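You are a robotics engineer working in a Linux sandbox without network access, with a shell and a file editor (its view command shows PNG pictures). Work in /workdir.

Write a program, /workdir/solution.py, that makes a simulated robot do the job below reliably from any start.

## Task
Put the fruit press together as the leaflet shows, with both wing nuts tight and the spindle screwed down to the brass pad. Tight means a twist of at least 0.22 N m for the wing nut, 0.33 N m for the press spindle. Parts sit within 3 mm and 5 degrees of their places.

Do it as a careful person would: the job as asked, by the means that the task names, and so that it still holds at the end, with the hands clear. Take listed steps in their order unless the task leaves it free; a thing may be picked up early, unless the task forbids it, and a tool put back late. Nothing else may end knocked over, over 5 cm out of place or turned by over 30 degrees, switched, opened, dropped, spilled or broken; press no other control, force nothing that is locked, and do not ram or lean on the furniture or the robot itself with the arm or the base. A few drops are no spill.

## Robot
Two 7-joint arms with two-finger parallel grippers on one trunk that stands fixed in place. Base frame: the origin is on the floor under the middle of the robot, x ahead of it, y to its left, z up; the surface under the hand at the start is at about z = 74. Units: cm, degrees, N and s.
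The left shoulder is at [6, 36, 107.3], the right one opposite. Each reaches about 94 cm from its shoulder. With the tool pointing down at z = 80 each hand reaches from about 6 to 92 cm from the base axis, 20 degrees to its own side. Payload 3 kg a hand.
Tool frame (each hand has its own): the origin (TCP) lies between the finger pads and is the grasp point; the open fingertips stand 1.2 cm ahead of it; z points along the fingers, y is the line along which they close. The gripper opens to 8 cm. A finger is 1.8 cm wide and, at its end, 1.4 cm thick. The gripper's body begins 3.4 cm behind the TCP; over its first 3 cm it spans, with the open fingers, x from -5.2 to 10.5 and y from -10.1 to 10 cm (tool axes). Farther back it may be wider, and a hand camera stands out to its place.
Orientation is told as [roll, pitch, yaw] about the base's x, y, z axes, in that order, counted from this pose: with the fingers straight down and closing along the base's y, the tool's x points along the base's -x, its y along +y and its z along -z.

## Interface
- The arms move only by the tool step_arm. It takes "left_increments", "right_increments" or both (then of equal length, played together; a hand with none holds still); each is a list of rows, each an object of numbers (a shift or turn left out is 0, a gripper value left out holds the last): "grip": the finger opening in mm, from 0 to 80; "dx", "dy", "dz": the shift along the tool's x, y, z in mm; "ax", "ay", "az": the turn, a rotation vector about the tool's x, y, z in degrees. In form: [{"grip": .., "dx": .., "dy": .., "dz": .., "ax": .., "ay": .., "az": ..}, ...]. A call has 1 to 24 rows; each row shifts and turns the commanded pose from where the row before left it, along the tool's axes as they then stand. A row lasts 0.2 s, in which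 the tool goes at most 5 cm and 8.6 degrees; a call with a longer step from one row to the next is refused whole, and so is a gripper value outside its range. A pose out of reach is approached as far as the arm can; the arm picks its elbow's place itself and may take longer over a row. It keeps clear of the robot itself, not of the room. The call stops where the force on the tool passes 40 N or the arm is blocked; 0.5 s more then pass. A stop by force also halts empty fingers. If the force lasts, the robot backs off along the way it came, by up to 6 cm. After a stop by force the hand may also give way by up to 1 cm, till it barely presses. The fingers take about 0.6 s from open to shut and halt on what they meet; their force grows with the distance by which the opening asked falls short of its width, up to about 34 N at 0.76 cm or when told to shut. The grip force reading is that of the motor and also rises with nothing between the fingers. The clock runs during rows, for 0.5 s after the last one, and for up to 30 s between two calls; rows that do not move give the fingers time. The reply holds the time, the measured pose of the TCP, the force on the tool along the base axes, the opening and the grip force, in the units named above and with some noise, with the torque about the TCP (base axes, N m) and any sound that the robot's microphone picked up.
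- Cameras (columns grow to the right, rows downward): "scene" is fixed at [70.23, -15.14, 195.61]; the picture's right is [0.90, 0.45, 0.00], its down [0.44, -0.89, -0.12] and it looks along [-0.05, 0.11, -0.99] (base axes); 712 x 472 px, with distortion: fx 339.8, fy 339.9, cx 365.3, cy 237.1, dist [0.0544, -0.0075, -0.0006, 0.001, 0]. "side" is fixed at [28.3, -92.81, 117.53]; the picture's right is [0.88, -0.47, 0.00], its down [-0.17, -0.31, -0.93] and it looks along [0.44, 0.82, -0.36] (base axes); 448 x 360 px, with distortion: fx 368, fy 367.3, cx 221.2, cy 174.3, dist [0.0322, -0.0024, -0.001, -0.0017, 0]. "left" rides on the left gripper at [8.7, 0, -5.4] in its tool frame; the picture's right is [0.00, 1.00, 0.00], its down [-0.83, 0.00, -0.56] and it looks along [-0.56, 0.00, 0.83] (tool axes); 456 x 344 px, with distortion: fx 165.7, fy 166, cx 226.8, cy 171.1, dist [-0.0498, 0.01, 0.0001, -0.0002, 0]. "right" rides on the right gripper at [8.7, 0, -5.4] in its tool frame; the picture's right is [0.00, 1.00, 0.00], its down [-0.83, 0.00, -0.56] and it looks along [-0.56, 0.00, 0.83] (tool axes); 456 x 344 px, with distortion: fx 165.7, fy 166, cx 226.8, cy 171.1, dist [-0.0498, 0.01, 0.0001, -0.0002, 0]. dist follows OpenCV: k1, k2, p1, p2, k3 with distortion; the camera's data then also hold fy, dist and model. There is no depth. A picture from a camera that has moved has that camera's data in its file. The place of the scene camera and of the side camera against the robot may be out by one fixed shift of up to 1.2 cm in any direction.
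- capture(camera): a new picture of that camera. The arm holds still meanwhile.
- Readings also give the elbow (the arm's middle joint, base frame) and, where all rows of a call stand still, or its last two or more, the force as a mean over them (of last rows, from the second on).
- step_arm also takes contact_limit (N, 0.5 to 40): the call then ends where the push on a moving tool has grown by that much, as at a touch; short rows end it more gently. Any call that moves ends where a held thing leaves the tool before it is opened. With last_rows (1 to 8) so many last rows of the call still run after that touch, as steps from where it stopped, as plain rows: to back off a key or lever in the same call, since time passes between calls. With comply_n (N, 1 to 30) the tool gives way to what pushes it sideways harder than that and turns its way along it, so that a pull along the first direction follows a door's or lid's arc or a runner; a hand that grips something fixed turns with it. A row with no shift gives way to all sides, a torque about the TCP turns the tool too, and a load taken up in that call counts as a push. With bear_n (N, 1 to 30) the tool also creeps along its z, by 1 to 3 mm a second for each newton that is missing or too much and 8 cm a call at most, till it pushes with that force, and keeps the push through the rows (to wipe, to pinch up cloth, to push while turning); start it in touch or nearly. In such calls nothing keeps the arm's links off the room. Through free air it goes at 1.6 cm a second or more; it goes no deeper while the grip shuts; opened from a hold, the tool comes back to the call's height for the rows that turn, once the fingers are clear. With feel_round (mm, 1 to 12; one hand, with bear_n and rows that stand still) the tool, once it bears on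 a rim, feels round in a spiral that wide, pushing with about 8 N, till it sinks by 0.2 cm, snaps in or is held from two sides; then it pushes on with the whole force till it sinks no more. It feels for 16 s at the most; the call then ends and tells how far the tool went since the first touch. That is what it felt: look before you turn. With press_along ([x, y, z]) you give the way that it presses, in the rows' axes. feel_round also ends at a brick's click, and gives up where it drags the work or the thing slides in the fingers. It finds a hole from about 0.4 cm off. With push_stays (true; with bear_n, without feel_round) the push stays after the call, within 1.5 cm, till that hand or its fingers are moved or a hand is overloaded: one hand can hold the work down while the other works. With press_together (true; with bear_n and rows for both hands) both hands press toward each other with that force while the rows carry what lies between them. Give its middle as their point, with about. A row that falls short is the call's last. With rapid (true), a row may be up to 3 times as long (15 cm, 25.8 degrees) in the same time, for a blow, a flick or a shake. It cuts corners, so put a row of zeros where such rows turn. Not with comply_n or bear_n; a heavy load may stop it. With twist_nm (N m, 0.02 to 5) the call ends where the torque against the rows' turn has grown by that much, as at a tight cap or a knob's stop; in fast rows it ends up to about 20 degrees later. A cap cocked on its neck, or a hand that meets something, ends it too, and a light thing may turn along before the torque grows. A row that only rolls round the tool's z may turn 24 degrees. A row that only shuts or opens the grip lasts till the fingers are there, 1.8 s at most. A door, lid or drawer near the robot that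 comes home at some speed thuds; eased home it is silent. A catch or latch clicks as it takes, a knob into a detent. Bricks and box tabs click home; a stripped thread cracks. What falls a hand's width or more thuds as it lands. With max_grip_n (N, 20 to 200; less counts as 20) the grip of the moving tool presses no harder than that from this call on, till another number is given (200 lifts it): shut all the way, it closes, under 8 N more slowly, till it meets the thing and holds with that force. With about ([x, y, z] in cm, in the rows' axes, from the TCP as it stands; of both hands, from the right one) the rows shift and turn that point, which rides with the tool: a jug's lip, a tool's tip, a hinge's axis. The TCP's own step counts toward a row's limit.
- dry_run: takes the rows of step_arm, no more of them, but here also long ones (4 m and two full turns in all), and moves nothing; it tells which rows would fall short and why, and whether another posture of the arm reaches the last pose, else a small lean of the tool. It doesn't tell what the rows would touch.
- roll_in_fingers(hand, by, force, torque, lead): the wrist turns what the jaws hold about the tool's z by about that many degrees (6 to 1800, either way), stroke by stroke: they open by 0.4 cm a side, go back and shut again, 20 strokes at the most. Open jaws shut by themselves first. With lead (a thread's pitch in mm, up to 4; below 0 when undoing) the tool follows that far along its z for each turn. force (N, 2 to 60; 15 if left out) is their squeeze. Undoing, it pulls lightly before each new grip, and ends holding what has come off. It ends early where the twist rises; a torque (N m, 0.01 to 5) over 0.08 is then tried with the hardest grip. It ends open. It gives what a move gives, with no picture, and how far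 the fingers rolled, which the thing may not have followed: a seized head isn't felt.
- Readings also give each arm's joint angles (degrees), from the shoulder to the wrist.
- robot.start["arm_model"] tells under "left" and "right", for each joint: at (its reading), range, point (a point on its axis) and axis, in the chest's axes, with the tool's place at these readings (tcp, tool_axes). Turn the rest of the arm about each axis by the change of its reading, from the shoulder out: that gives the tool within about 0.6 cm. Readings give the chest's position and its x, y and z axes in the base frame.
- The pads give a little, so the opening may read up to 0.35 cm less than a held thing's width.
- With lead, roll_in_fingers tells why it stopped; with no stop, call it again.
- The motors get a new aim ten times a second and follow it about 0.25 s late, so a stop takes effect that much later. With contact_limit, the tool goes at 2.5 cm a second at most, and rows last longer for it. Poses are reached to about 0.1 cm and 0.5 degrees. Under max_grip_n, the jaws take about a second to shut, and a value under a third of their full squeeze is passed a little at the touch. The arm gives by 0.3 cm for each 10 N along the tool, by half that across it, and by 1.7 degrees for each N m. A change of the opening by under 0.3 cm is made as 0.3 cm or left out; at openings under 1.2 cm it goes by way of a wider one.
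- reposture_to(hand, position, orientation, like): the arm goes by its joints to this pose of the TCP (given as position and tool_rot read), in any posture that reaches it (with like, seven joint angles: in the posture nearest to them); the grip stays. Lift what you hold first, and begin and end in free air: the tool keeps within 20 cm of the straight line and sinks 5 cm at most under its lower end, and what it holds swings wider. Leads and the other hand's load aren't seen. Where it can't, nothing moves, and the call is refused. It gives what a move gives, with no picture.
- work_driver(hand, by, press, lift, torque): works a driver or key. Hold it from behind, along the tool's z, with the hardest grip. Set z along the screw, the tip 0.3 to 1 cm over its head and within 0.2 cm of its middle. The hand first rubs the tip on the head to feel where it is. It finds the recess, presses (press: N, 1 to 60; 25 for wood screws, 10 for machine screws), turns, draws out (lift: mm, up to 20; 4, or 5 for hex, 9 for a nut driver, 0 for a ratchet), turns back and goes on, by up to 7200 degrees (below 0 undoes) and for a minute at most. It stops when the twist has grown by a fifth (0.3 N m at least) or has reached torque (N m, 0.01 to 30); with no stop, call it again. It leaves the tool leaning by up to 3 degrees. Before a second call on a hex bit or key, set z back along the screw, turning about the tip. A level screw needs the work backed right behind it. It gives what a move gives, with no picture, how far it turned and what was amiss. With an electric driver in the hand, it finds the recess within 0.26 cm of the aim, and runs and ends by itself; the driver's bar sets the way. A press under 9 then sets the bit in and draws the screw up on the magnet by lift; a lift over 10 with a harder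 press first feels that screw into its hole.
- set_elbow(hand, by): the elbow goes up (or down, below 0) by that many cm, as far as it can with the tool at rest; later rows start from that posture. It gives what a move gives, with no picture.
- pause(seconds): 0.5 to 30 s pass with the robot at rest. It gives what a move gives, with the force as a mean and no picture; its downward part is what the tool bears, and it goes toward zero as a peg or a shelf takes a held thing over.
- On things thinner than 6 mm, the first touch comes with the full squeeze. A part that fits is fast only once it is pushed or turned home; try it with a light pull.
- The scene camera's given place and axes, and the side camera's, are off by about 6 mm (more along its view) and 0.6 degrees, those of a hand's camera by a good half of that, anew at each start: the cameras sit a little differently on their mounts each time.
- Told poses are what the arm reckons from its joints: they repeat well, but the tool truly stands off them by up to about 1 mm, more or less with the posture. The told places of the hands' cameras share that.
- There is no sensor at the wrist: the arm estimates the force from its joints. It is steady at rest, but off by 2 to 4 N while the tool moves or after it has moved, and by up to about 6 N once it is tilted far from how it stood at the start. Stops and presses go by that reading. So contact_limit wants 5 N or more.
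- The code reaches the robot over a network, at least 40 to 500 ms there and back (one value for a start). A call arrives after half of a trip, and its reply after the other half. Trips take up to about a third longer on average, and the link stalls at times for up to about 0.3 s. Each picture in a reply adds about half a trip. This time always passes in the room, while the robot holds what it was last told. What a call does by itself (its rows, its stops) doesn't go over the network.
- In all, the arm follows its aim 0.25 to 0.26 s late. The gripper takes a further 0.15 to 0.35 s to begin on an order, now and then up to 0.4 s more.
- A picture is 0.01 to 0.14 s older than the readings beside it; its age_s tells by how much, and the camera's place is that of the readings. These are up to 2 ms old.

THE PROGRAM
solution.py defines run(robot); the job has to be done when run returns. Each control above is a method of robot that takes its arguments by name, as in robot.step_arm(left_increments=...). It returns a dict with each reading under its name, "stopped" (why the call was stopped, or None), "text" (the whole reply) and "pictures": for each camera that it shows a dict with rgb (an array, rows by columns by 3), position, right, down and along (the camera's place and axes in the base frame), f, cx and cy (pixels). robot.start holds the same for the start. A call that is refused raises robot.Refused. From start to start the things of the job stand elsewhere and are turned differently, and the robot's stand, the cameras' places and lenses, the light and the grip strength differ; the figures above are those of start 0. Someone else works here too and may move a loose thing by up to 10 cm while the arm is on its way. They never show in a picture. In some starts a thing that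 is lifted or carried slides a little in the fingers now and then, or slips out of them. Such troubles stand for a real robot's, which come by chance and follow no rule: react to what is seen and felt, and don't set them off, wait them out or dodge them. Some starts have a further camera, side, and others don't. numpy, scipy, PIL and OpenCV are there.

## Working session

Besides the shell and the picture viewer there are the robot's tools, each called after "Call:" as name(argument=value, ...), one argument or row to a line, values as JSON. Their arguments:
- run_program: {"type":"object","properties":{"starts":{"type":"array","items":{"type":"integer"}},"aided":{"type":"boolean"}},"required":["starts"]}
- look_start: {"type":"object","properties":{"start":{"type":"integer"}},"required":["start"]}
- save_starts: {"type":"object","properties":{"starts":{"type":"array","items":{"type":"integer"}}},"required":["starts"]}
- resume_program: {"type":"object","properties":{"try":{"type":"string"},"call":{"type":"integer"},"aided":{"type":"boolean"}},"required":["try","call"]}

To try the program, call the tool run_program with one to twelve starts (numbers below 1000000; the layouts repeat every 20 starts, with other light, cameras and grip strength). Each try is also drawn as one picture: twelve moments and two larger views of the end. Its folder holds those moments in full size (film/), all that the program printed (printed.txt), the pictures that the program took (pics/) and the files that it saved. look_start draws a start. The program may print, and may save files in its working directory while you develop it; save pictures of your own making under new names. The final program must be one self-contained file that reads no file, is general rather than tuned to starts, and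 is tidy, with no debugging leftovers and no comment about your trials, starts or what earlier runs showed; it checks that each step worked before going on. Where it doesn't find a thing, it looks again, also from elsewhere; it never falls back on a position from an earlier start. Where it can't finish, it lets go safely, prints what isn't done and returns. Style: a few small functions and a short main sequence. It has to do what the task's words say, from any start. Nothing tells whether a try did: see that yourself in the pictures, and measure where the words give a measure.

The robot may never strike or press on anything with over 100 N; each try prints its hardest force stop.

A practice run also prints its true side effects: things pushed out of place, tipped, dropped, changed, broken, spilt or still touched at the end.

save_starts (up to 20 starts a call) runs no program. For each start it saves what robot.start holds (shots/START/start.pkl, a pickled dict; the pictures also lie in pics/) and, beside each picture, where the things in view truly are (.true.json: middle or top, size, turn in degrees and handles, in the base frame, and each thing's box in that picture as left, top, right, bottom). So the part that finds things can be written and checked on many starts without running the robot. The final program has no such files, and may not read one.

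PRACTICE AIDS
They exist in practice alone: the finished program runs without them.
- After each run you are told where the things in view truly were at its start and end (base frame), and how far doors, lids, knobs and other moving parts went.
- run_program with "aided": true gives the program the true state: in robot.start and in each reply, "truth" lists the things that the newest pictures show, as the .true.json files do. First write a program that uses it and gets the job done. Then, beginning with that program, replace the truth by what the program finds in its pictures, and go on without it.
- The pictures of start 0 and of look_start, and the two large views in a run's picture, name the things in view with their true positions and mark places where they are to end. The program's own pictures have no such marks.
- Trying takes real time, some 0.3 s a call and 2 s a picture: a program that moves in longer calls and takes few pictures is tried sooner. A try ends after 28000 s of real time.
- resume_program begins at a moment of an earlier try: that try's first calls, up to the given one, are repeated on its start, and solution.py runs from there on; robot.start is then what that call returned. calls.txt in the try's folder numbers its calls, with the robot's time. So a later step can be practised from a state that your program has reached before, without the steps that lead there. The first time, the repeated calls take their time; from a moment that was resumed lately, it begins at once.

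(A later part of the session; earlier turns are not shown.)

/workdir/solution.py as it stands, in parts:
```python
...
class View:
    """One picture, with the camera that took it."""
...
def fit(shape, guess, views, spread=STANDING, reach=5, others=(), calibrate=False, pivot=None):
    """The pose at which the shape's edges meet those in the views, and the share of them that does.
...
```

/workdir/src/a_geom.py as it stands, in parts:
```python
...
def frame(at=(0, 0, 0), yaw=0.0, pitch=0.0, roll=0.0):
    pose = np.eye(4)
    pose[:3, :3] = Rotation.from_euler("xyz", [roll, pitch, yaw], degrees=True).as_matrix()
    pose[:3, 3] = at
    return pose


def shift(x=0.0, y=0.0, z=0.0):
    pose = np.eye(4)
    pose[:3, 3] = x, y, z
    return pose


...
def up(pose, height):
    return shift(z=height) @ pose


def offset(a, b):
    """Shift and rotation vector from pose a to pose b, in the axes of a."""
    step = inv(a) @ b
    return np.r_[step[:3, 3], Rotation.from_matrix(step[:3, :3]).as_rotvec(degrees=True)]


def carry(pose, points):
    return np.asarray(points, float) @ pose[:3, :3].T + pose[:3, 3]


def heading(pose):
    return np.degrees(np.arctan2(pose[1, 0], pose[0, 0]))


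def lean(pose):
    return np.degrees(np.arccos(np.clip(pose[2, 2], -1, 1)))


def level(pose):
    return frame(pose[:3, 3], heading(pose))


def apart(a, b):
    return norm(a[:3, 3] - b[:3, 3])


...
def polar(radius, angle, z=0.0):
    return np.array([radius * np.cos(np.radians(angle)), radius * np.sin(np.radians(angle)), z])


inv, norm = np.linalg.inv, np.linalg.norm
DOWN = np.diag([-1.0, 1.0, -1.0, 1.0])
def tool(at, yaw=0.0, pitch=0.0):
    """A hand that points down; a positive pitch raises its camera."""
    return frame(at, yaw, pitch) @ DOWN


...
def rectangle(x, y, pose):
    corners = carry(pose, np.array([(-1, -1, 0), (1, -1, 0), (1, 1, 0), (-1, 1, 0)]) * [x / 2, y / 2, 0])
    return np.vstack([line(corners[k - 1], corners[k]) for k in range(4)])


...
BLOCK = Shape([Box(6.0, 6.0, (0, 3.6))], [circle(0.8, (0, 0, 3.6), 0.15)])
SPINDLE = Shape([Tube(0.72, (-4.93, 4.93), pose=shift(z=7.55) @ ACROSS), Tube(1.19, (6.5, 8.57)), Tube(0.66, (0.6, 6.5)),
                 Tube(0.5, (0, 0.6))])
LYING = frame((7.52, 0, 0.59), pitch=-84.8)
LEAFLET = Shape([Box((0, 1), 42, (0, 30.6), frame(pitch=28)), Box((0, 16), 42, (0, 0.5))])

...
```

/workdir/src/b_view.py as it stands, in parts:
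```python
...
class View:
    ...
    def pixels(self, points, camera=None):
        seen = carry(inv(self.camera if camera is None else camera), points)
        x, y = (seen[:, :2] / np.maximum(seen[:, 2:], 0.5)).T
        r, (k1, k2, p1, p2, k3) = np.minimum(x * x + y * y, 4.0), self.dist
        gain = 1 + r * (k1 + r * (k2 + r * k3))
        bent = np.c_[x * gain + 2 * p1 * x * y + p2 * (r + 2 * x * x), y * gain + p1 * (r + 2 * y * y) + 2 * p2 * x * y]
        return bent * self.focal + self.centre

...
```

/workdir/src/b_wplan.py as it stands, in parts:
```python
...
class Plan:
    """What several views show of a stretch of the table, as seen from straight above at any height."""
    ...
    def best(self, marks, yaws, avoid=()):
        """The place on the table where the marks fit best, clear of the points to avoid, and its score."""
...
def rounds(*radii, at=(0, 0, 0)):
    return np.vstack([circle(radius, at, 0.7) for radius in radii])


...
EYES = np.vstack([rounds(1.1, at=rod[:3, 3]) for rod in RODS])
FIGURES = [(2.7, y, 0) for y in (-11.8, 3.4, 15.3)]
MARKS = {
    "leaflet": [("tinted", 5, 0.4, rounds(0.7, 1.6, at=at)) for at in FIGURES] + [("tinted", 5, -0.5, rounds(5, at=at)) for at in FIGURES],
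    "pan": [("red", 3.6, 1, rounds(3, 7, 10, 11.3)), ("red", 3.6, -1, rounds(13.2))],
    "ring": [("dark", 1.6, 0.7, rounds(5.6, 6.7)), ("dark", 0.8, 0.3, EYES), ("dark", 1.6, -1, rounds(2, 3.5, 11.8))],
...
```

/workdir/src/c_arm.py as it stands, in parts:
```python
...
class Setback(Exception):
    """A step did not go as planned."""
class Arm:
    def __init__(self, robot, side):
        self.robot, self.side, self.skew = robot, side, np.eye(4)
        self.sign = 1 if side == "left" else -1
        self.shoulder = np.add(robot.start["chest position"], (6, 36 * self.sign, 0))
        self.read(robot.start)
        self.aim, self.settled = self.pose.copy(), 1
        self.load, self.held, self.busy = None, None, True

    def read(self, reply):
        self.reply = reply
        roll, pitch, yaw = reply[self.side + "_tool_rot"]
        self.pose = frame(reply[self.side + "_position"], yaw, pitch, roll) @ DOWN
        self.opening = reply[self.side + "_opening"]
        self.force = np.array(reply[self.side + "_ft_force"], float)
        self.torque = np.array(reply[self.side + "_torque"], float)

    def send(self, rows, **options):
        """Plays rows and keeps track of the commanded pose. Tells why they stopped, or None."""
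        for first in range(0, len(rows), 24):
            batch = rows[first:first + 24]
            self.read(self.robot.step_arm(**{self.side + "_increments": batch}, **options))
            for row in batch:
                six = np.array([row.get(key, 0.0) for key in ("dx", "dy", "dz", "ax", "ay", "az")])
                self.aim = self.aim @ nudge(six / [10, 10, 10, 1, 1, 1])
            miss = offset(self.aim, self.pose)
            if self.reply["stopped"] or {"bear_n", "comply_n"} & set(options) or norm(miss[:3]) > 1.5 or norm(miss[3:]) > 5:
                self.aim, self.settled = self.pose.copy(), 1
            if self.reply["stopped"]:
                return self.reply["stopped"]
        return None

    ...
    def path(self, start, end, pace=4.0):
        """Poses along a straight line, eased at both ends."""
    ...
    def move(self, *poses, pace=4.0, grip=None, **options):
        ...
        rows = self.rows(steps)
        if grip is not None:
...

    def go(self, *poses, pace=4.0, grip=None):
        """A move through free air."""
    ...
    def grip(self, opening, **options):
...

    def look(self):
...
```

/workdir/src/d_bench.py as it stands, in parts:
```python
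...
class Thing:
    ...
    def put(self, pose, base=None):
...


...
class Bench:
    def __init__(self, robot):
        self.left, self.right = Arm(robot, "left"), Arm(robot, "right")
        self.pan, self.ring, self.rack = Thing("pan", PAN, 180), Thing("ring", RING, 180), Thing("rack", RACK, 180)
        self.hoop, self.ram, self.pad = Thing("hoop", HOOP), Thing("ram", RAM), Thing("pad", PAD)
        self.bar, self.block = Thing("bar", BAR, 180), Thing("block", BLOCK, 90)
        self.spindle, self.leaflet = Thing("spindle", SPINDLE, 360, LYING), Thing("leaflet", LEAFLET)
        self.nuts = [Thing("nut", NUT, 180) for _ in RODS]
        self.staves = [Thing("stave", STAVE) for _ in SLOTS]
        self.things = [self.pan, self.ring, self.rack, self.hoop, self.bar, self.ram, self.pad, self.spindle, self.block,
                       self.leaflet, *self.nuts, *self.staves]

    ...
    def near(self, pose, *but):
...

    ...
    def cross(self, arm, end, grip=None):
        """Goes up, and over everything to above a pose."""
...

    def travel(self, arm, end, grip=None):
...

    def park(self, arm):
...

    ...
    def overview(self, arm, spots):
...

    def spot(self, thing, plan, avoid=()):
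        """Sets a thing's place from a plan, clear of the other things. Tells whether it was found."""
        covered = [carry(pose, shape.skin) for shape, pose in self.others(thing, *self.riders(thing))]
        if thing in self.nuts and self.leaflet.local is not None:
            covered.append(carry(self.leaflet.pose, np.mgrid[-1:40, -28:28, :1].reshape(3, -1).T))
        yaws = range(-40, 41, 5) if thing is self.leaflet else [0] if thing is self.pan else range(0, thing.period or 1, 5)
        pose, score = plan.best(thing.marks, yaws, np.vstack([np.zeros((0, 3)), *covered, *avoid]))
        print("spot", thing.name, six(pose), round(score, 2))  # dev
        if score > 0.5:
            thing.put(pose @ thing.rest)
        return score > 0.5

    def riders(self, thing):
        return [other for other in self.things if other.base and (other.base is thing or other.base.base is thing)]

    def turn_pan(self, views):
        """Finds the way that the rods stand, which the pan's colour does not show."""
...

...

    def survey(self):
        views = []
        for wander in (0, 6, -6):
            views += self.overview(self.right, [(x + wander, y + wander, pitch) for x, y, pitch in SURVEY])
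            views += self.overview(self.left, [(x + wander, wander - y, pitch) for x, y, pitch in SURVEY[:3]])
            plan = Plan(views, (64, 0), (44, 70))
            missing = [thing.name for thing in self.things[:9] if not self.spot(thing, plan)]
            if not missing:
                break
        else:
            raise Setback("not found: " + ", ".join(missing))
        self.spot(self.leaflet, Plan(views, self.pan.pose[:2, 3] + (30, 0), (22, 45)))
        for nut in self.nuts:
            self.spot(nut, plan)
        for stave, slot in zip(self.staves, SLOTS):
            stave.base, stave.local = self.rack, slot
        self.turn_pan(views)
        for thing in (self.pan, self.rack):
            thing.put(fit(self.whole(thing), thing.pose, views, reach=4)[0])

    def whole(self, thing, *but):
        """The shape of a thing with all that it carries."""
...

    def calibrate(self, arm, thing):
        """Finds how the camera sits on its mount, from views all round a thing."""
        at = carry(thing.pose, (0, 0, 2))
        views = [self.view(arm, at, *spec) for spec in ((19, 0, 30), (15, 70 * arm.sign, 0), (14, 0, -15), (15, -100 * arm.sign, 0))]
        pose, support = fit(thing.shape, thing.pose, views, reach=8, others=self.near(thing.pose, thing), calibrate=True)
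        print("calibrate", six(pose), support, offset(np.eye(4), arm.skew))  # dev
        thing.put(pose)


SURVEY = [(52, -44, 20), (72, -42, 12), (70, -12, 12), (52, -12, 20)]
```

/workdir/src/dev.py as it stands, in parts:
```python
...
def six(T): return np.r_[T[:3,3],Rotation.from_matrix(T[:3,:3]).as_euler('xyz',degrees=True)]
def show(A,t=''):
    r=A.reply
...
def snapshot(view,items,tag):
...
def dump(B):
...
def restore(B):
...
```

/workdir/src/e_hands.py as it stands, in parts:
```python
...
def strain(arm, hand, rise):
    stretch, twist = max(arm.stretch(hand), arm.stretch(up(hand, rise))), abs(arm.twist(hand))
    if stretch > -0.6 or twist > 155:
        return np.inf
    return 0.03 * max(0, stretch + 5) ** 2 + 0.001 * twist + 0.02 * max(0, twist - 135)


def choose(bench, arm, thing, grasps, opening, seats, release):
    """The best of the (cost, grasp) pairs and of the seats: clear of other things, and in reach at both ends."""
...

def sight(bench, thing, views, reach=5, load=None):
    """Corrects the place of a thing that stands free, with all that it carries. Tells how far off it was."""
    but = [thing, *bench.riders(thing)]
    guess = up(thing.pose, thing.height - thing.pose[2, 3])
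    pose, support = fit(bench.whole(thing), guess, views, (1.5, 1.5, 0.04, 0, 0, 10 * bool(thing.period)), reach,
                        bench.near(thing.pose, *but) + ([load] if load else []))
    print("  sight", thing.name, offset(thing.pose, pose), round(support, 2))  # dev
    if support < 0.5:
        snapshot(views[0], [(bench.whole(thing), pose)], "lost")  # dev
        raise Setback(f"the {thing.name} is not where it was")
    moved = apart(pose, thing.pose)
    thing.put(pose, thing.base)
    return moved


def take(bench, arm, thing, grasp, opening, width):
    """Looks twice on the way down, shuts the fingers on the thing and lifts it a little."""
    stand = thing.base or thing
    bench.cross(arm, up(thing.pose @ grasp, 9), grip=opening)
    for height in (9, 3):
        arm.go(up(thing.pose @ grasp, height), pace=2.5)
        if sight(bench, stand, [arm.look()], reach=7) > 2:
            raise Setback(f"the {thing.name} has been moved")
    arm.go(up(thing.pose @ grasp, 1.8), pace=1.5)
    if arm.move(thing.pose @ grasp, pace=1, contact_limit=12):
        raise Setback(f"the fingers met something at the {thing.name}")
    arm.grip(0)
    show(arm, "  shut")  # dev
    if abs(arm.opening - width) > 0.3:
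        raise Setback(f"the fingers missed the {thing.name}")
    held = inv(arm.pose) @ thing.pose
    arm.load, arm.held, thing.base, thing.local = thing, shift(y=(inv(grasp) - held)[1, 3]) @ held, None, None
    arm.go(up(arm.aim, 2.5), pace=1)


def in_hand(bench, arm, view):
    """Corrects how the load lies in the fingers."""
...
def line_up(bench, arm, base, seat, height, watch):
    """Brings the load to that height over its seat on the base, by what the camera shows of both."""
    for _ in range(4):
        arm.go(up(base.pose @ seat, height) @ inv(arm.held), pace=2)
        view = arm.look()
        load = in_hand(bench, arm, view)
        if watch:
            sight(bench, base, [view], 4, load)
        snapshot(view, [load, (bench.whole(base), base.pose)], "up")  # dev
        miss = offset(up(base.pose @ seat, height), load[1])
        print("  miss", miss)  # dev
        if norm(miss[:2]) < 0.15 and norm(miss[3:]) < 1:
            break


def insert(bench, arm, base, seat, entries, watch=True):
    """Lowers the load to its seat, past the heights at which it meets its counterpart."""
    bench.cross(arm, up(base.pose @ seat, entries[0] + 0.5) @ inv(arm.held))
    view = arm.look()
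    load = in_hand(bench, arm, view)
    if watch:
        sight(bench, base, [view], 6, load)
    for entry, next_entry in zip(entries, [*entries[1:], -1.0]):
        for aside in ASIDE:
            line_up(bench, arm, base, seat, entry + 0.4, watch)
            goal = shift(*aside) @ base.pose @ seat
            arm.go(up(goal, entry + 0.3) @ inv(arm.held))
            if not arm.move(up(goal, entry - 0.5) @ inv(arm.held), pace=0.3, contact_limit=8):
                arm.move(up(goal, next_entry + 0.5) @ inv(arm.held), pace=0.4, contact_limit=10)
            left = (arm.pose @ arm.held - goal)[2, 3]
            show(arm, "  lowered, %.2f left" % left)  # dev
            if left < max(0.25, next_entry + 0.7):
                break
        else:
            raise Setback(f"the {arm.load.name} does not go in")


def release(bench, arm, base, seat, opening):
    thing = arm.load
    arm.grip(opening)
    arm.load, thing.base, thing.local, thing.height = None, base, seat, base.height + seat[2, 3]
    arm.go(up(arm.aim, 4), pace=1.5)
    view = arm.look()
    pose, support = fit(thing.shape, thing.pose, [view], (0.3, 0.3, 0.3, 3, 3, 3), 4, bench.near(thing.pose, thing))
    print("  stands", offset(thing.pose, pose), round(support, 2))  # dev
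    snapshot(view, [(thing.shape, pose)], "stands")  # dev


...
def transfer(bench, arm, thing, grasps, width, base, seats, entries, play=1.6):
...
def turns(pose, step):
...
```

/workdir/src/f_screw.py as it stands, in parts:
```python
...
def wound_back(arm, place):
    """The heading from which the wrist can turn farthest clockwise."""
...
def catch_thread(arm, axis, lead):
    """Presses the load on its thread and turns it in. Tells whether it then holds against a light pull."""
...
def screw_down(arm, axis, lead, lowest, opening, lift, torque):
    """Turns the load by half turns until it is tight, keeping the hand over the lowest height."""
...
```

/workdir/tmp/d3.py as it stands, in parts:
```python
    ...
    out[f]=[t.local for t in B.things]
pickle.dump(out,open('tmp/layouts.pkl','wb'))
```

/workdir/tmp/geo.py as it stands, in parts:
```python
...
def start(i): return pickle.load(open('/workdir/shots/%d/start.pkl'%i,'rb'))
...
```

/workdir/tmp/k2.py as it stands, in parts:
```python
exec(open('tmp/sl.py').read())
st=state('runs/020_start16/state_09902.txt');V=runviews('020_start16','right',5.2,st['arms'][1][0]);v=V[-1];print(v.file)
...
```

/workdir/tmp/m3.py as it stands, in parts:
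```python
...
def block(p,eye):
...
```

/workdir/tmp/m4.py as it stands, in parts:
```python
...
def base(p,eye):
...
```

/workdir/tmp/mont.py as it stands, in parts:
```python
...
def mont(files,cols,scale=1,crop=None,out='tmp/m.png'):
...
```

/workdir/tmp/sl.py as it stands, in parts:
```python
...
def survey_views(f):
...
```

View /workdir/tmp/a.png

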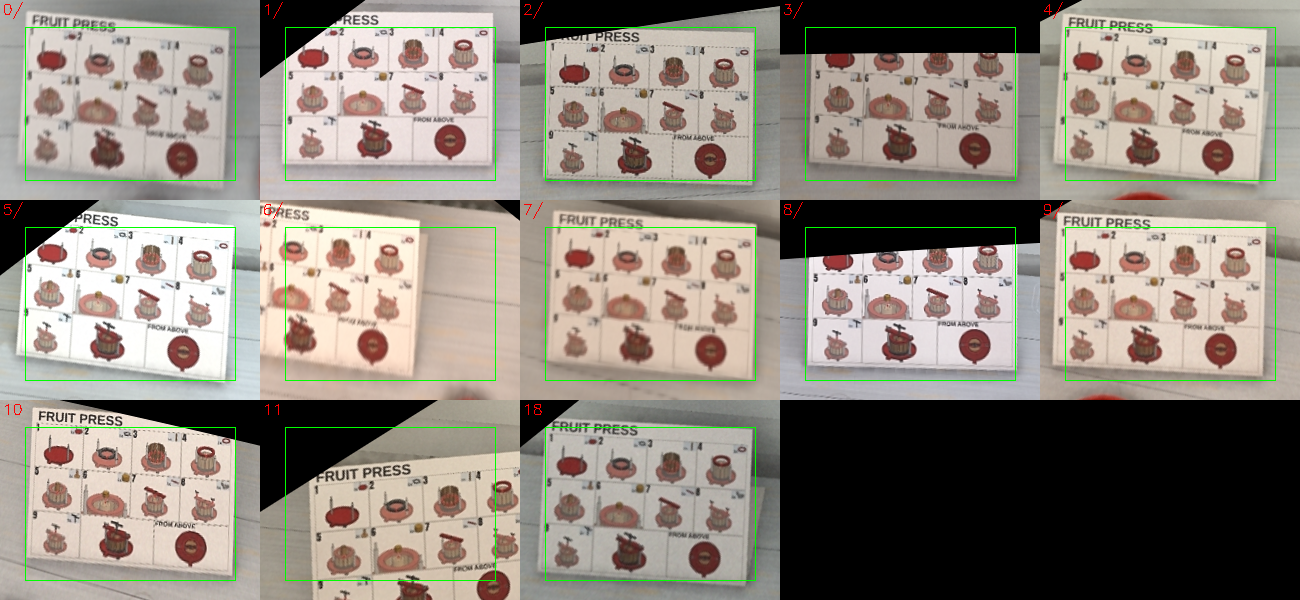

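```bash
cd /workdir && python3 - <<'EOF'
s=open('src/b_wplan.py').read()
a=s.index("FIGURES = ");b=s.index('    "pan": [')
s=s[:a]+'''FIGURES = {5.5: (2.9, (16, 4, -12)), 14.1: (7.5, (15.6, 5.5, -5, -15.2)), 22.4: (11.9, (15.6, 5.5, -5, -15.2))}
MARKS = {
    "leaflet": [("tinted", z, weight, np.vstack([rounds(*radii, at=(x, y, 0)) for y in row]))
                for z, (x, row) in FIGURES.items() for weight, radii in ((0.5, (0.5, 1.2)), (-0.5, (5,)))],
'''+s[b:]
open('src/b_wplan.py','w').write(s)
EOF
cat > tmp/l1.py <<'EOF'
exec(open('tmp/sl.py').read())
lay=pickle.load(open('tmp/layouts.pkl','rb'));ims=[]
for f in list(lay)[:14]:
    V,S=survey_views(f);pan=lay[f][0]
    p,sc=Plan(V+[S],pan[:2,3]+(33,0),(26,48)).best(MARKS['leaflet'],range(-30,31,3));lay[f][9]=p
    g=np.mgrid[:1,-26:26:.2,36:-4:-.2].reshape(3,-1).T;P=carry(p@frame(pitch=28),g)
    uv=S.pixels(P).reshape(260,200,2).astype(np.float32)
    im=cv2.remap(S.rgb.astype(np.uint8),uv[...,0],uv[...,1],cv2.INTER_LINEAR).transpose(1,0,2)[:,::-1,::-1].copy()
    cv2.rectangle(im,(25,15),(235,180),(0,255,0));cv2.putText(im,f.split('start')[1][:2]+' %.2f'%sc,(2,196),0,.5,(0,0,255));ims.append(im)
    print(f,six(p)-np.r_[pan[:3,3],0,0,0])
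mont(ims,5,scale=.75,out='tmp/a.png');pickle.dump(lay,open('tmp/layouts.pkl','wb'))
EOF
python3 tmp/l1.py
```

```text
runs/008_start0/survey.pkl [13.  6.  0.  0.  0. -3.]
runs/008_start1/survey.pkl [22.33  2.33  0.    0.    0.    0.  ]
runs/008_start2/survey.pkl [18.67 -1.33  0.    0.    0.   -6.  ]
runs/009_start3/survey.pkl [24.67 -3.67  0.    0.    0.    0.  ]
runs/008_start3/survey.pkl [24.67 -4.    0.    0.    0.    0.  ]
runs/008_start4/survey.pkl [14.33  0.    0.    0.    0.   -3.  ]
runs/008_start5/survey.pkl [26. -4.  0.  0.  0.  0.]
runs/008_start6/survey.pkl [21.    8.67  0.    0.    0.    3.  ]
runs/008_start7/survey.pkl [19.33 -4.    0.    0.    0.    6.  ]
runs/008_start8/survey.pkl [ 27.67 -11.33   0.     0.     0.     6.  ]
runs/008_start9/survey.pkl [16.33 -5.67  0.    0.    0.    9.  ]
runs/008_start10/survey.pkl [20.67  6.33  0.    0.    0.    9.  ]
runs/008_start11/survey.pkl [18.   -5.33  0.    0.    0.    9.  ]
runs/009_start18/survey.pkl [30.33  1.33  0.    0.    0.    3.  ]
```

View /workdir/tmp/a.png

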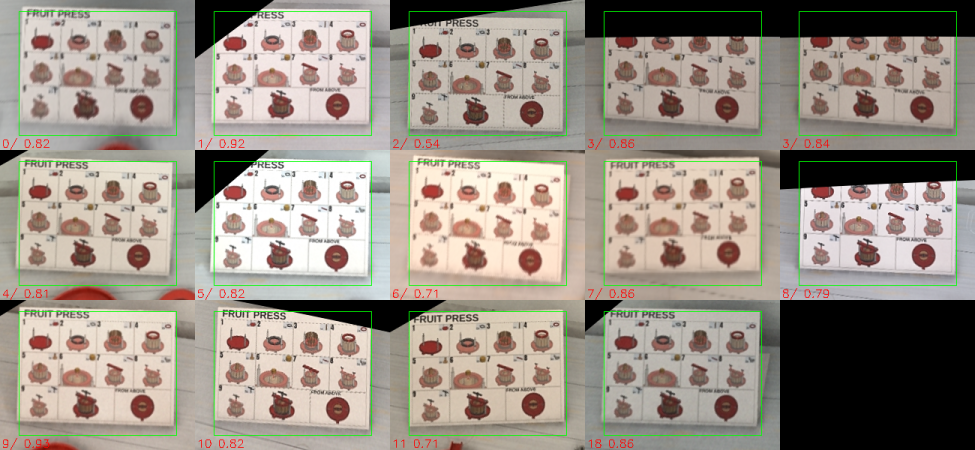

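```bash
cd /workdir && cat tmp/m6.py | head -30; python3 - <<'EOF'
import re
s=open('src/a_geom.py').read()
s=s.replace("(0, 30.6), frame(pitch=28))","(0, 33), frame(pitch=28))")
open('src/a_geom.py','w').write(s)

s=open('src/c_arm.py').read()
s=s.replace('''            if self.reply["stopped"]:
                return self.reply["stopped"]
''','''            if self.reply["stopped"]: show(self, "  STOP")  # dev
            if self.load and self.opening < 0.3:
                raise Setback(f"the {self.load.name} has slipped out of the fingers")
            if self.reply["stopped"]:
                return self.reply["stopped"]
''')
s=s.replace('''self.reply["stopped"] or {"bear_n", "comply_n"} & set(options) or norm''','''self.reply["stopped"] or norm''')
s=s.replace('''        self.load, self.held, self.busy = None, None, True
''','''        self.load, self.held, self.busy, self.calibrated = None, None, True, False
''')
open('src/c_arm.py','w').write(s)

s=open('src/d_bench.py').read()
a=s.index("    def spot(");b=s.index("    def riders(")
s=s[:a]+'''    def spot(self, thing, plan, avoid=(), least=0.5):
        """Sets a thing's place from a plan, clear of the other things. Tells whether it was found."""
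        covered = [carry(pose, shape.skin) for shape, pose in self.others(thing, *self.riders(thing))]
        if thing in self.nuts and self.leaflet.local is not None:
            covered.append(carry(self.leaflet.pose, np.mgrid[-1:40, -28:28, :1].reshape(3, -1).T))
        yaws = range(-30, 31, 3) if thing is self.leaflet else [0] if thing is self.pan else range(0, thing.period or 1, 5)
        pose, score = plan.best(thing.marks, yaws, np.vstack([np.zeros((0, 3)), *covered, *avoid]))
        print("spot", thing.name, six(pose), round(score, 2))  # dev
        if score > least:
            thing.put(pose @ thing.rest)
            thing.height = thing.pose[2, 3]
        return score > least

'''+s[b:]
s=s.replace("self.spot(self.leaflet, Plan(views, self.pan.pose[:2, 3] + (30, 0), (22, 45)))",
 "self.spot(self.leaflet, Plan([*views, self.scene], self.pan.pose[:2, 3] + (33, 0), (26, 48)), least=0.2)")
s=s.replace('''        self.pan, self.ring, self.rack = Thing''','''        self.scene = View(robot.start["pictures"].get("scene") or robot.capture(camera="scene")["pictures"]["scene"])
        self.pan, self.ring, self.rack = Thing''')
a=s.index("    def calibrate(");b=s.index("SURVEY = [")
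s=s[:a]+'''    def calibrate(self, arm, thing):
        """Finds how the camera sits on its mount, from views all round a thing."""
        at = carry(thing.pose, (0, 0, 2))
        views = [self.view(arm, at, *spec) for spec in ((19, 0, 30), (15, 70 * arm.sign, 0), (14, 0, -15), (15, -100 * arm.sign, 0))]
        pose, support = fit(thing.shape, thing.pose, views, reach=8, others=self.near(thing.pose, thing), calibrate=True)
        print("calibrate", six(pose), support, offset(np.eye(4), arm.skew))  # dev
        if support < 0.8:
            for v in views: snapshot(v, [(thing.shape, pose)], "cal")  # dev
            arm.skew = np.eye(4)
            raise Setback(f"the views of the {thing.name} do not agree")
        thing.put(pose)
        arm.calibrated = True

    def sight(self, thing, views, reach=5, load=None, seeds=((0, 0),)):
        """Corrects the place of a thing that stands free, with all that it carries. Tells how far off it was."""
        shape, others = self.whole(thing), self.near(thing.pose, thing, *self.riders(thing)) + ([load] if load else [])
        guesses = [shift(*seed, thing.height - thing.pose[2, 3]) @ thing.pose for seed in seeds]
        spread = (1.5, 1.5, 0.04, 0, 0, 10 * bool(thing.period))
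        pose, support = max((fit(shape, guess, views, spread, reach, others, pivot=level(guess)) for guess in guesses),
                            key=lambda result: result[1])
        print("  sight", thing.name, offset(thing.pose, pose), round(support, 2))  # dev
        if support < 0.5:
            snapshot(views[0], [(shape, pose)], "lost")  # dev
            raise Setback(f"the {thing.name} is not where it was")
        moved = apart(pose, thing.pose)
        thing.put(pose, thing.base)
        return moved

    def find(self, arm, thing):
        """Looks for a thing where it was last seen, then round about, and then all over the table."""
        decoys = []
        for search in (None, None, SURVEY[::3], SURVEY, SURVEY, SURVEY):
            if search:
                views = self.overview(arm, [(x, -arm.sign * y, pitch) for x, y, pitch in search])
                if not self.spot(thing, Plan(views, (64, 0), (44, 70)), decoys):
                    continue
            if thing.local is None:
                continue
            at = carry(thing.pose @ inv(thing.rest), (0, 0, 1.5))
            view = self.view(arm, at, 13 if thing in self.nuts else 24 if thing in (self.pan, self.rack) else 18, 0, 30)
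            if self.spot(thing, Plan([view], at, 20)):
                if thing is self.pan:
                    self.turn_pan([view])
                try:
                    if norm((thing.pose @ inv(thing.rest))[:2, 3] - at[:2]) < 4:
                        return self.sight(thing, [view], 6, seeds=SEEDS)
                    continue
                except Setback:
                    pass
            decoys.append(carry(shift(*at), rounds(0.5, 1.5)[:, :3]))
        raise Setback(f"the {thing.name} is not to be found")


SEEDS = [(0, 0)] + [polar(0.6, angle)[:2] for angle in (0, 90, 180, 270)]
'''+s[b:]
open('src/d_bench.py','w').write(s)

s=open('src/e_hands.py').read()
a=s.index("def sight(");b=s.index("def take(")
s=s[:a]+s[b:]
s=s.replace("sight(bench, stand, [","bench.sight(stand, [").replace("sight(bench, base, [","bench.sight(base, [")
s=s.replace('''    if stretch > -0.6 or twist > 155:
        return np.inf
''','''    if lean(hand @ DOWN) > 45:
        twist = 8 * abs(arm.twist(hand))
        return 0.001 * twist if -120 < arm.twist(hand) < 30 else np.inf
    if stretch > -0.6 or twist > 155:
        return np.inf
''')
s=s.replace('''    thing = arm.load
    arm.grip(opening)
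    arm.load, thing.base, thing.local, thing.height = None, base, seat, base.height + seat[2, 3]
    arm.go(up(arm.aim, 4), pace=1.5)
''','''    thing, arm.load = arm.load, None
    arm.grip(opening)
    thing.base, thing.local, thing.height = base, seat, base.height + seat[2, 3]
    arm.go(arm.aim @ shift(z=-4.5), pace=1.5)
''')
s=s.replace("if left < max(0.25, next_entry + 0.7):","if left < (next_entry + 0.7 if next_entry > 0 else max(0.25, min(entry / 2, 0.6))):")
open('src/e_hands.py','w').write(s)
EOF
cat > tmp/m12.py <<'EOF'
def run(robot):
    B=Bench(robot);L,R=B.left,B.right;restore(B);S=B.spindle
    B.find(R,S);B.find(R,B.block)
    grasps=[(c,inv(LYING)@tool((2.7,0,1.6),0,p)) for p,c in((-20,0),(-10,.3))]
    transfer(B,R,S,grasps,1.3,B.block,turns(shift(z=.6),15),[3.0])
    R.send([{}]);dump(B)
    v=B.view(R,carry(S.pose,(0,0,5)),16,0,20);v2=B.view(R,carry(S.pose,(0,0,5)),16,90,0)
    p,s=fit(SPINDLE,S.pose,[v,v2],(.2,.2,.6,4,4,10),7,B.near(S.pose,S));print(offset(S.pose,p),s)
    for w in v,v2: snapshot(w,[(SPINDLE,p),(BLOCK,B.block.pose)],'stand')
    R.send([{}]);dump(B)
EOF
cat > build.sh <<'EOF'
#!/bin/bash
# usage: build.sh [state] exp.py
cd /workdir; cat src/[a-g]_*.py src/dev.py "$@" > solution.py; python3 -m py_compile solution.py
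EOF
sed -i 's/\[a-f\]/[a-g]/' tmp/sl.py
./build.sh runs/020_start16/state_09902.txt tmp/m12.py
```

```text
def run(robot):
    B=Bench(robot);L,R=B.left,B.right
    B.survey();B.calibrate(R,B.bar);B.calibrate(L,B.ring)
    L.send([{}]);dump(B)
    transfer(B,L,B.ring,wall_grasps(6.15,1.5),2.2,B.pan,turns(shift(z=FLOOR),180),[ROD_TOP-FLOOR,SHOULDER-FLOOR],2.2)
    L.send([{}]);dump(B)
    for stave,socket in zip(sorted(B.staves,key=lambda s:s.pose[1,3]),SOCKETS):
        transfer(B,L,stave,top_grasps(9.6,180),1.0,B.ring,turns(socket,180),[1.6])
    L.send([{}]);dump(B)
```

Call:
resume_program(
  try="runs/020_start16",
  call=759,
)

```text
start 16: the program crashed; ended at 1016 s after 22 calls; force stops 0; side effects: press spindle is still touched; picture: runs/021_start16/film.png
truly, at the start (base frame, cm): press pan middle [54.5, 3.4, 82.9], turned -93.0 degrees; socket ring middle [60.3, 31.1, 75.0], turned -111.0 degrees; oak stave middle [33.5, 47.3, 79.6], turned -95.0 degrees; oak stave middle [33.1, 42.7, 79.6], turned -95.0 degrees; oak stave middle [32.7, 38.2, 79.6], turned -95.0 degrees; oak stave middle [32.2, 33.6, 79.6], turned -95.0 degrees; oak stave middle [31.8, 29.0, 79.6], turned -95.0 degrees; oak stave middle [31.4, 24.4, 79.6], turned -95.0 degrees; oak stave middle [39.5, 46.8, 79.6], turned -95.0 degrees; oak stave middle [39.1, 42.2, 79.6], turned -95.0 degrees; oak stave middle [38.6, 37.6, 79.6], turned -95.0 degrees; oak stave middle [38.2, 33.0, 79.6], turned -95.0 degrees; oak stave middle [37.8, 28.5, 79.6], turned -95.0 degrees; oak stave middle [37.4, 23.9, 79.6], turned -95.0 degrees; top hoop middle [60.9, -18.1, 74.7], turned -177.0 degrees; beech ram middle [56.1, -42.7, 79.4], turned 171.0 degrees
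truly, at the end (base frame, cm): press pan middle [54.3, 3.7, 82.9], turned -93.0 degrees; socket ring middle [55.5, 3.7, 78.0], turned -93.0 degrees; oak stave middle [57.3, 9.5, 82.4], turned -18.0 degrees; oak stave middle [61.3, 5.0, 82.4], turned -78.0 degrees; oak stave middle [59.5, -0.7, 82.4], turned -139.0 degrees; oak stave middle [53.6, -1.9, 82.4], turned 162.0 degrees; oak stave middle [49.6, 2.5, 82.4], turned -78.0 degrees; oak stave middle [51.4, 8.2, 82.4], turned -138.0 degrees; oak stave middle [59.9, 7.8, 82.4], turned -48.0 degrees; oak stave middle [61.1, 1.9, 82.4], turned -108.0 degrees; oak stave middle [56.7, -2.1, 82.4], turned 12.0 degrees; oak stave middle [51.0, -0.2, 82.4], turned -48.0 degrees; oak stave middle [49.8, 5.6, 82.4], turned -108.0 degrees; oak stave middle [54.2, 9.6, 82.4], turned -168.0 degrees; top hoop middle [55.5, 3.8, 87.0], turned -152.0 degrees; beech ram middle [55.5, 3.8, 82.4], turned 168.0 degrees
spot spindle [ 41.82 -48.97  74.     0.     0.    90.  ] 0.97
  sight spindle [-0.    0.    0.01  1.7  -0.    0.15] 0.8
spot block [ 35.14 -40.52  74.     0.     0.     0.  ] 0.95
  sight block [ 0.31 -0.02 -0.06  0.    0.   -0.38] 1.0
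choose spindle 0.31 [ 41.96 -46.28  75.6    0.   -20.    91.71] [ 35.95 -40.26  79.44   0.    64.8   29.62]
  sight spindle [-0.02  0.02  0.03 -0.07 -0.   -0.01] 0.78
  sight spindle [ 0.02 -0.03 -0.05 -0.08  0.   -0.01] 0.76
  shut t=1008.4 [ 41.95 -46.32  75.56  -0.2  -19.9   91.8 ] F [ 0.3  2.1 -2.4] T [-0.24  0.13  0.03] open 1.31 26.1  
  held [-0.05  0.02 -0.02  0.18  0.03 -0.08] 0.7 [-0.1   0.04 -0.04  0.09 -0.97 -0.23] 0.73
  sight block [0.   0.   0.06 0.   0.   0.  ] 0.0
    [s000]
Traceback (most recent call last):
  File "solution.py", line 1099, in run
    transfer(B,R,S,grasps,1.3,B.block,turns(shift(z=.6),15),[3.0])
    ~~~~~~~~^^^^^^^^^^^^^^^^^^^^^^^^^^^^^^^^^^^^^^^^^^^^^^^^^^^^^^
  File "solution.py", line 966, in transfer
    insert(bench, arm, base, seat, entries)
    ~~~~~~^^^^^^^^^^^^^^^^^^^^^^^^^^^^^^^^^
  File "solution.py", line 932, in insert
    bench.sight(base, [view], 6, load)
    ~~~~~~~~~~~^^^^^^^^^^^^^^^^^^^^^^^
  File "solution.py", line 793, in sight
    raise Setback(f"the {thing.name} is not where it was")
<run_path>.Setback: the block is not where it was
```

View /workdir/runs/021_start16/s000_lost.jpg

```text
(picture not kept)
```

View /workdir/runs/021_start16/film.png

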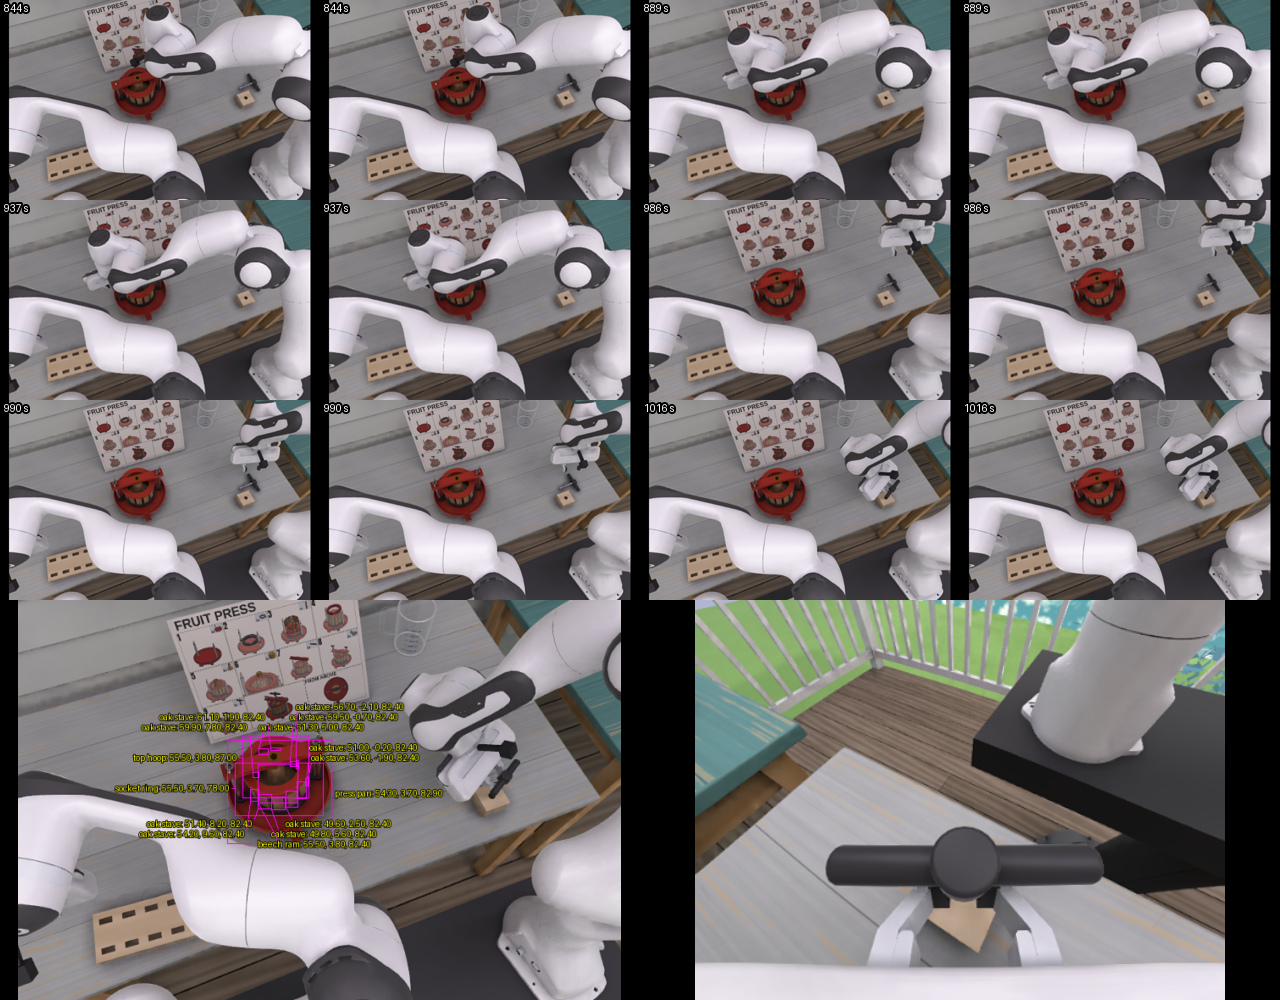

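```bash
cd /workdir && cat > tmp/m12.py <<'EOF'
def run(robot):
    B=Bench(robot);L,R=B.left,B.right;restore(B);S=B.spindle;block=B.block
    B.find(R,S);B.find(R,B.block)
    grasps=[(c,inv(LYING)@tool((2.7,0,1.6),0,p)) for p,c in((-20,0),(-10,.3))]
    grasp,seat=choose(B,R,S,grasps,2.9,[block.pose@s for s in turns(shift(z=.6),15)],2.9);seat=inv(block.pose)@seat
    take(B,R,S,grasp,2.9,1.3)
    B.travel(R,up(block.pose@seat@grasp,3)@shift(z=-7));v=R.look();load=in_hand(B,R,v);B.sight(block,[v],6,load);snapshot(v,[load,(BLOCK,block.pose)],'peek')
    insert(B,R,block,seat,[3.0],watch=False)
    release(B,R,block,seat,2.9)
    R.send([{}]);dump(B)
    v=B.view(R,carry(S.pose,(0,0,5)),16,0,20);v2=B.view(R,carry(S.pose,(0,0,5)),16,90,0)
    p,s=fit(SPINDLE,S.pose,[v,v2],(.2,.2,.6,4,4,10),7,B.near(S.pose,S));print(offset(S.pose,p),s)
    for w in v,v2: snapshot(w,[(SPINDLE,p),(BLOCK,B.block.pose)],'stand')
    R.send([{}]);dump(B)
EOF
./build.sh runs/020_start16/state_09902.txt tmp/m12.py
```

```text
(no output)
```

Call:
resume_program(
  try="runs/020_start16",
  call=759,
)

```text
start 16: the program ran to its end; ended at 1039 s after 43 calls; force stops 0; side effects: none; picture: runs/022_start16/film.png
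truly, at the start (base frame, cm): press pan middle [54.5, 3.4, 82.9], turned -93.0 degrees; socket ring middle [60.3, 31.1, 75.0], turned -111.0 degrees; oak stave middle [33.5, 47.3, 79.6], turned -95.0 degrees; oak stave middle [33.1, 42.7, 79.6], turned -95.0 degrees; oak stave middle [32.7, 38.2, 79.6], turned -95.0 degrees; oak stave middle [32.2, 33.6, 79.6], turned -95.0 degrees; oak stave middle [31.8, 29.0, 79.6], turned -95.0 degrees; oak stave middle [31.4, 24.4, 79.6], turned -95.0 degrees; oak stave middle [39.5, 46.8, 79.6], turned -95.0 degrees; oak stave middle [39.1, 42.2, 79.6], turned -95.0 degrees; oak stave middle [38.6, 37.6, 79.6], turned -95.0 degrees; oak stave middle [38.2, 33.0, 79.6], turned -95.0 degrees; oak stave middle [37.8, 28.5, 79.6], turned -95.0 degrees; oak stave middle [37.4, 23.9, 79.6], turned -95.0 degrees; top hoop middle [60.9, -18.1, 74.7], turned -177.0 degrees; beech ram middle [56.1, -42.7, 79.4], turned 171.0 degrees
truly, at the end (base frame, cm): press pan middle [54.3, 3.7, 82.9], turned -93.0 degrees; socket ring middle [55.5, 3.7, 78.0], turned -93.0 degrees; oak stave middle [57.3, 9.5, 82.4], turned -18.0 degrees; oak stave middle [61.3, 5.0, 82.4], turned -78.0 degrees; oak stave middle [59.5, -0.7, 82.4], turned -139.0 degrees; oak stave middle [53.6, -1.9, 82.4], turned 162.0 degrees; oak stave middle [49.6, 2.5, 82.4], turned -78.0 degrees; oak stave middle [51.4, 8.2, 82.4], turned -138.0 degrees; oak stave middle [59.9, 7.8, 82.4], turned -48.0 degrees; oak stave middle [61.1, 1.9, 82.4], turned -108.0 degrees; oak stave middle [56.7, -2.1, 82.4], turned 12.0 degrees; oak stave middle [51.0, -0.2, 82.4], turned -48.0 degrees; oak stave middle [49.8, 5.6, 82.4], turned -108.0 degrees; oak stave middle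 [54.2, 9.6, 82.4], turned -168.0 degrees; top hoop middle [55.5, 3.8, 87.0], turned -152.0 degrees; beech ram middle [55.5, 3.8, 82.4], turned 168.0 degrees
spot spindle [ 41.82 -48.97  74.     0.     0.    90.  ] 0.97
  sight spindle [-0.   -0.    0.01  1.66 -0.    0.15] 0.77
spot block [ 35.14 -40.52  74.     0.     0.     0.  ] 0.94
  sight block [ 0.31 -0.02 -0.06  0.    0.   -0.25] 1.0
choose spindle 0.31 [ 41.96 -46.28  75.6   -0.   -20.    91.67] [ 35.94 -40.26  79.43  -0.    64.8   29.75]
  sight spindle [-0.02  0.04  0.05  0.14 -0.    0.01] 0.82
  sight spindle [ 0.01 -0.05 -0.06 -0.19  0.   -0.02] 0.78
  shut t=1008.2 [ 41.95 -46.29  75.64  -0.   -19.9   91.6 ] F [ 0.5  0.  -1.8] T [-0.07  0.02  0.03] open 1.3 25.9  
  held [-0.07  0.05  0.01  0.1  -0.06 -0.14] 0.48 [-0.11  0.07 -0.04  1.12 -2.55 -0.51] 0.62
  sight block [0.04 0.07 0.04 0.   0.   0.98] 0.99
    [s000]
  held [-0.03 -0.04  0.02  0.14 -0.01 -0.15] 0.73 [-0.07 -0.03 -0.1   0.54 -2.85 -0.21] 0.7
  held [ 0.02  0.01 -0.01  0.12  0.06 -0.11] 0.71 [ 0.    0.02 -0.09  0.37 -1.62 -0.18] 0.71
    [s001]
  miss [-0.01 -0.01  0.04 -0.25  0.22  0.04]
  STOP t=1025.1 [ 36.04 -40.17  79.41  -1.1   67.6   28.3 ] F [-0.7  1.6  1.3] T [ 0.17 -0.28  0.24] open 1.3 25.6 stopped in row 9 (right hand): the force on the tool changed 
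  lowered, -0.19 left t=1025.1 [ 36.04 -40.17  79.41  -1.1   67.6   28.3 ] F [-0.7  1.6  1.3] T [ 0.17 -0.28  0.24] open 1.3 25.6 stopped in row 9 (right hand): the force on the tool changed 
  stands [ 0.1   0.01 -0.15  0.09 -0.66  0.66] 0.86
    [s002]
=== state at 1029.3
[ 0.06 -0.1  -0.09 -0.22 -0.75  0.57] 0.8691099476439791
    [s003]
    [s004]
=== state at 1039.4
```

```bash
cd /workdir && tail -1 runs/022_start16/calls.txt; ls runs/022_start16 | grep state; python3 - <<'EOF'
import sys,glob;sys.path.insert(0,'tmp')
from mont import mont
mont(sorted(glob.glob('runs/022_start16/s00[0234]*.jpg')),4,scale=.62,crop=(200,120,720,640),out='tmp/a.png')
EOF
```

```text
802 1039.4 s step_arm
state_10293.txt
state_10394.txt
```

View /workdir/tmp/a.png

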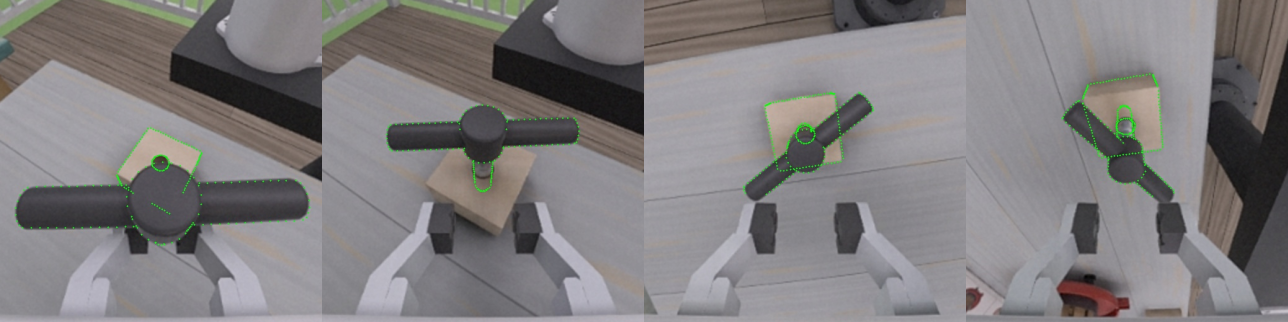

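```bash
cd /workdir && cat > tmp/m13.py <<'EOF'
def run(robot):
    B=Bench(robot);L,R=B.left,B.right;restore(B);S=B.spindle;block=B.block;bar=B.bar
    grasp,seat=choose(B,R,S,[(0,tool((0,0,7.9),y)) for y in(90,270)],4.4,turns(bar.pose@shift(z=1),30),4.4)
    take(B,R,S,grasp,4.4,2.35)
    R.go(up(R.aim,3))
    top=shift(z=1.0);place=bar.pose@top
    seat=top@frame(yaw=wound_back(R,place)-heading(place@inv(R.held)@DOWN))
    B.cross(R,up(bar.pose@seat,1.3)@inv(R.held))
    line_up(B,R,bar,seat,1.2,True)
    R.send([{}]);dump(B)
    goal=bar.pose@seat;axis=goal[:2,3]
    R.move(up(goal,-.8)@inv(R.held),pace=.2,contact_limit=6);print('tip over bar top',(R.pose@R.held)[2,3]-bar.pose[2,3]-1.6)
    print(catch_thread(R,axis,.4))
    R.send([{}]);dump(B)
    screw_down(R,axis,.4,bar.pose[2,3]+6.5,4.4,2.0,.7)
    print('tip over bar top',(R.pose@R.held)[2,3]-bar.pose[2,3]-1.6)
    R.load=None;R.grip(5);R.go(up(R.aim,5));v=R.look()
    p=frame((*axis,74+14.68),heading(R.pose@R.held));p,s=fit(SPINDLE,p,[v],(.1,.1,.5,0,0,15),8);print(six(p),s);snapshot(v,[(SPINDLE,p)],'end')
    B.park(R);dump(B)
EOF
./build.sh runs/022_start16/state_10394.txt tmp/m13.py
```

```text
(no output)
```

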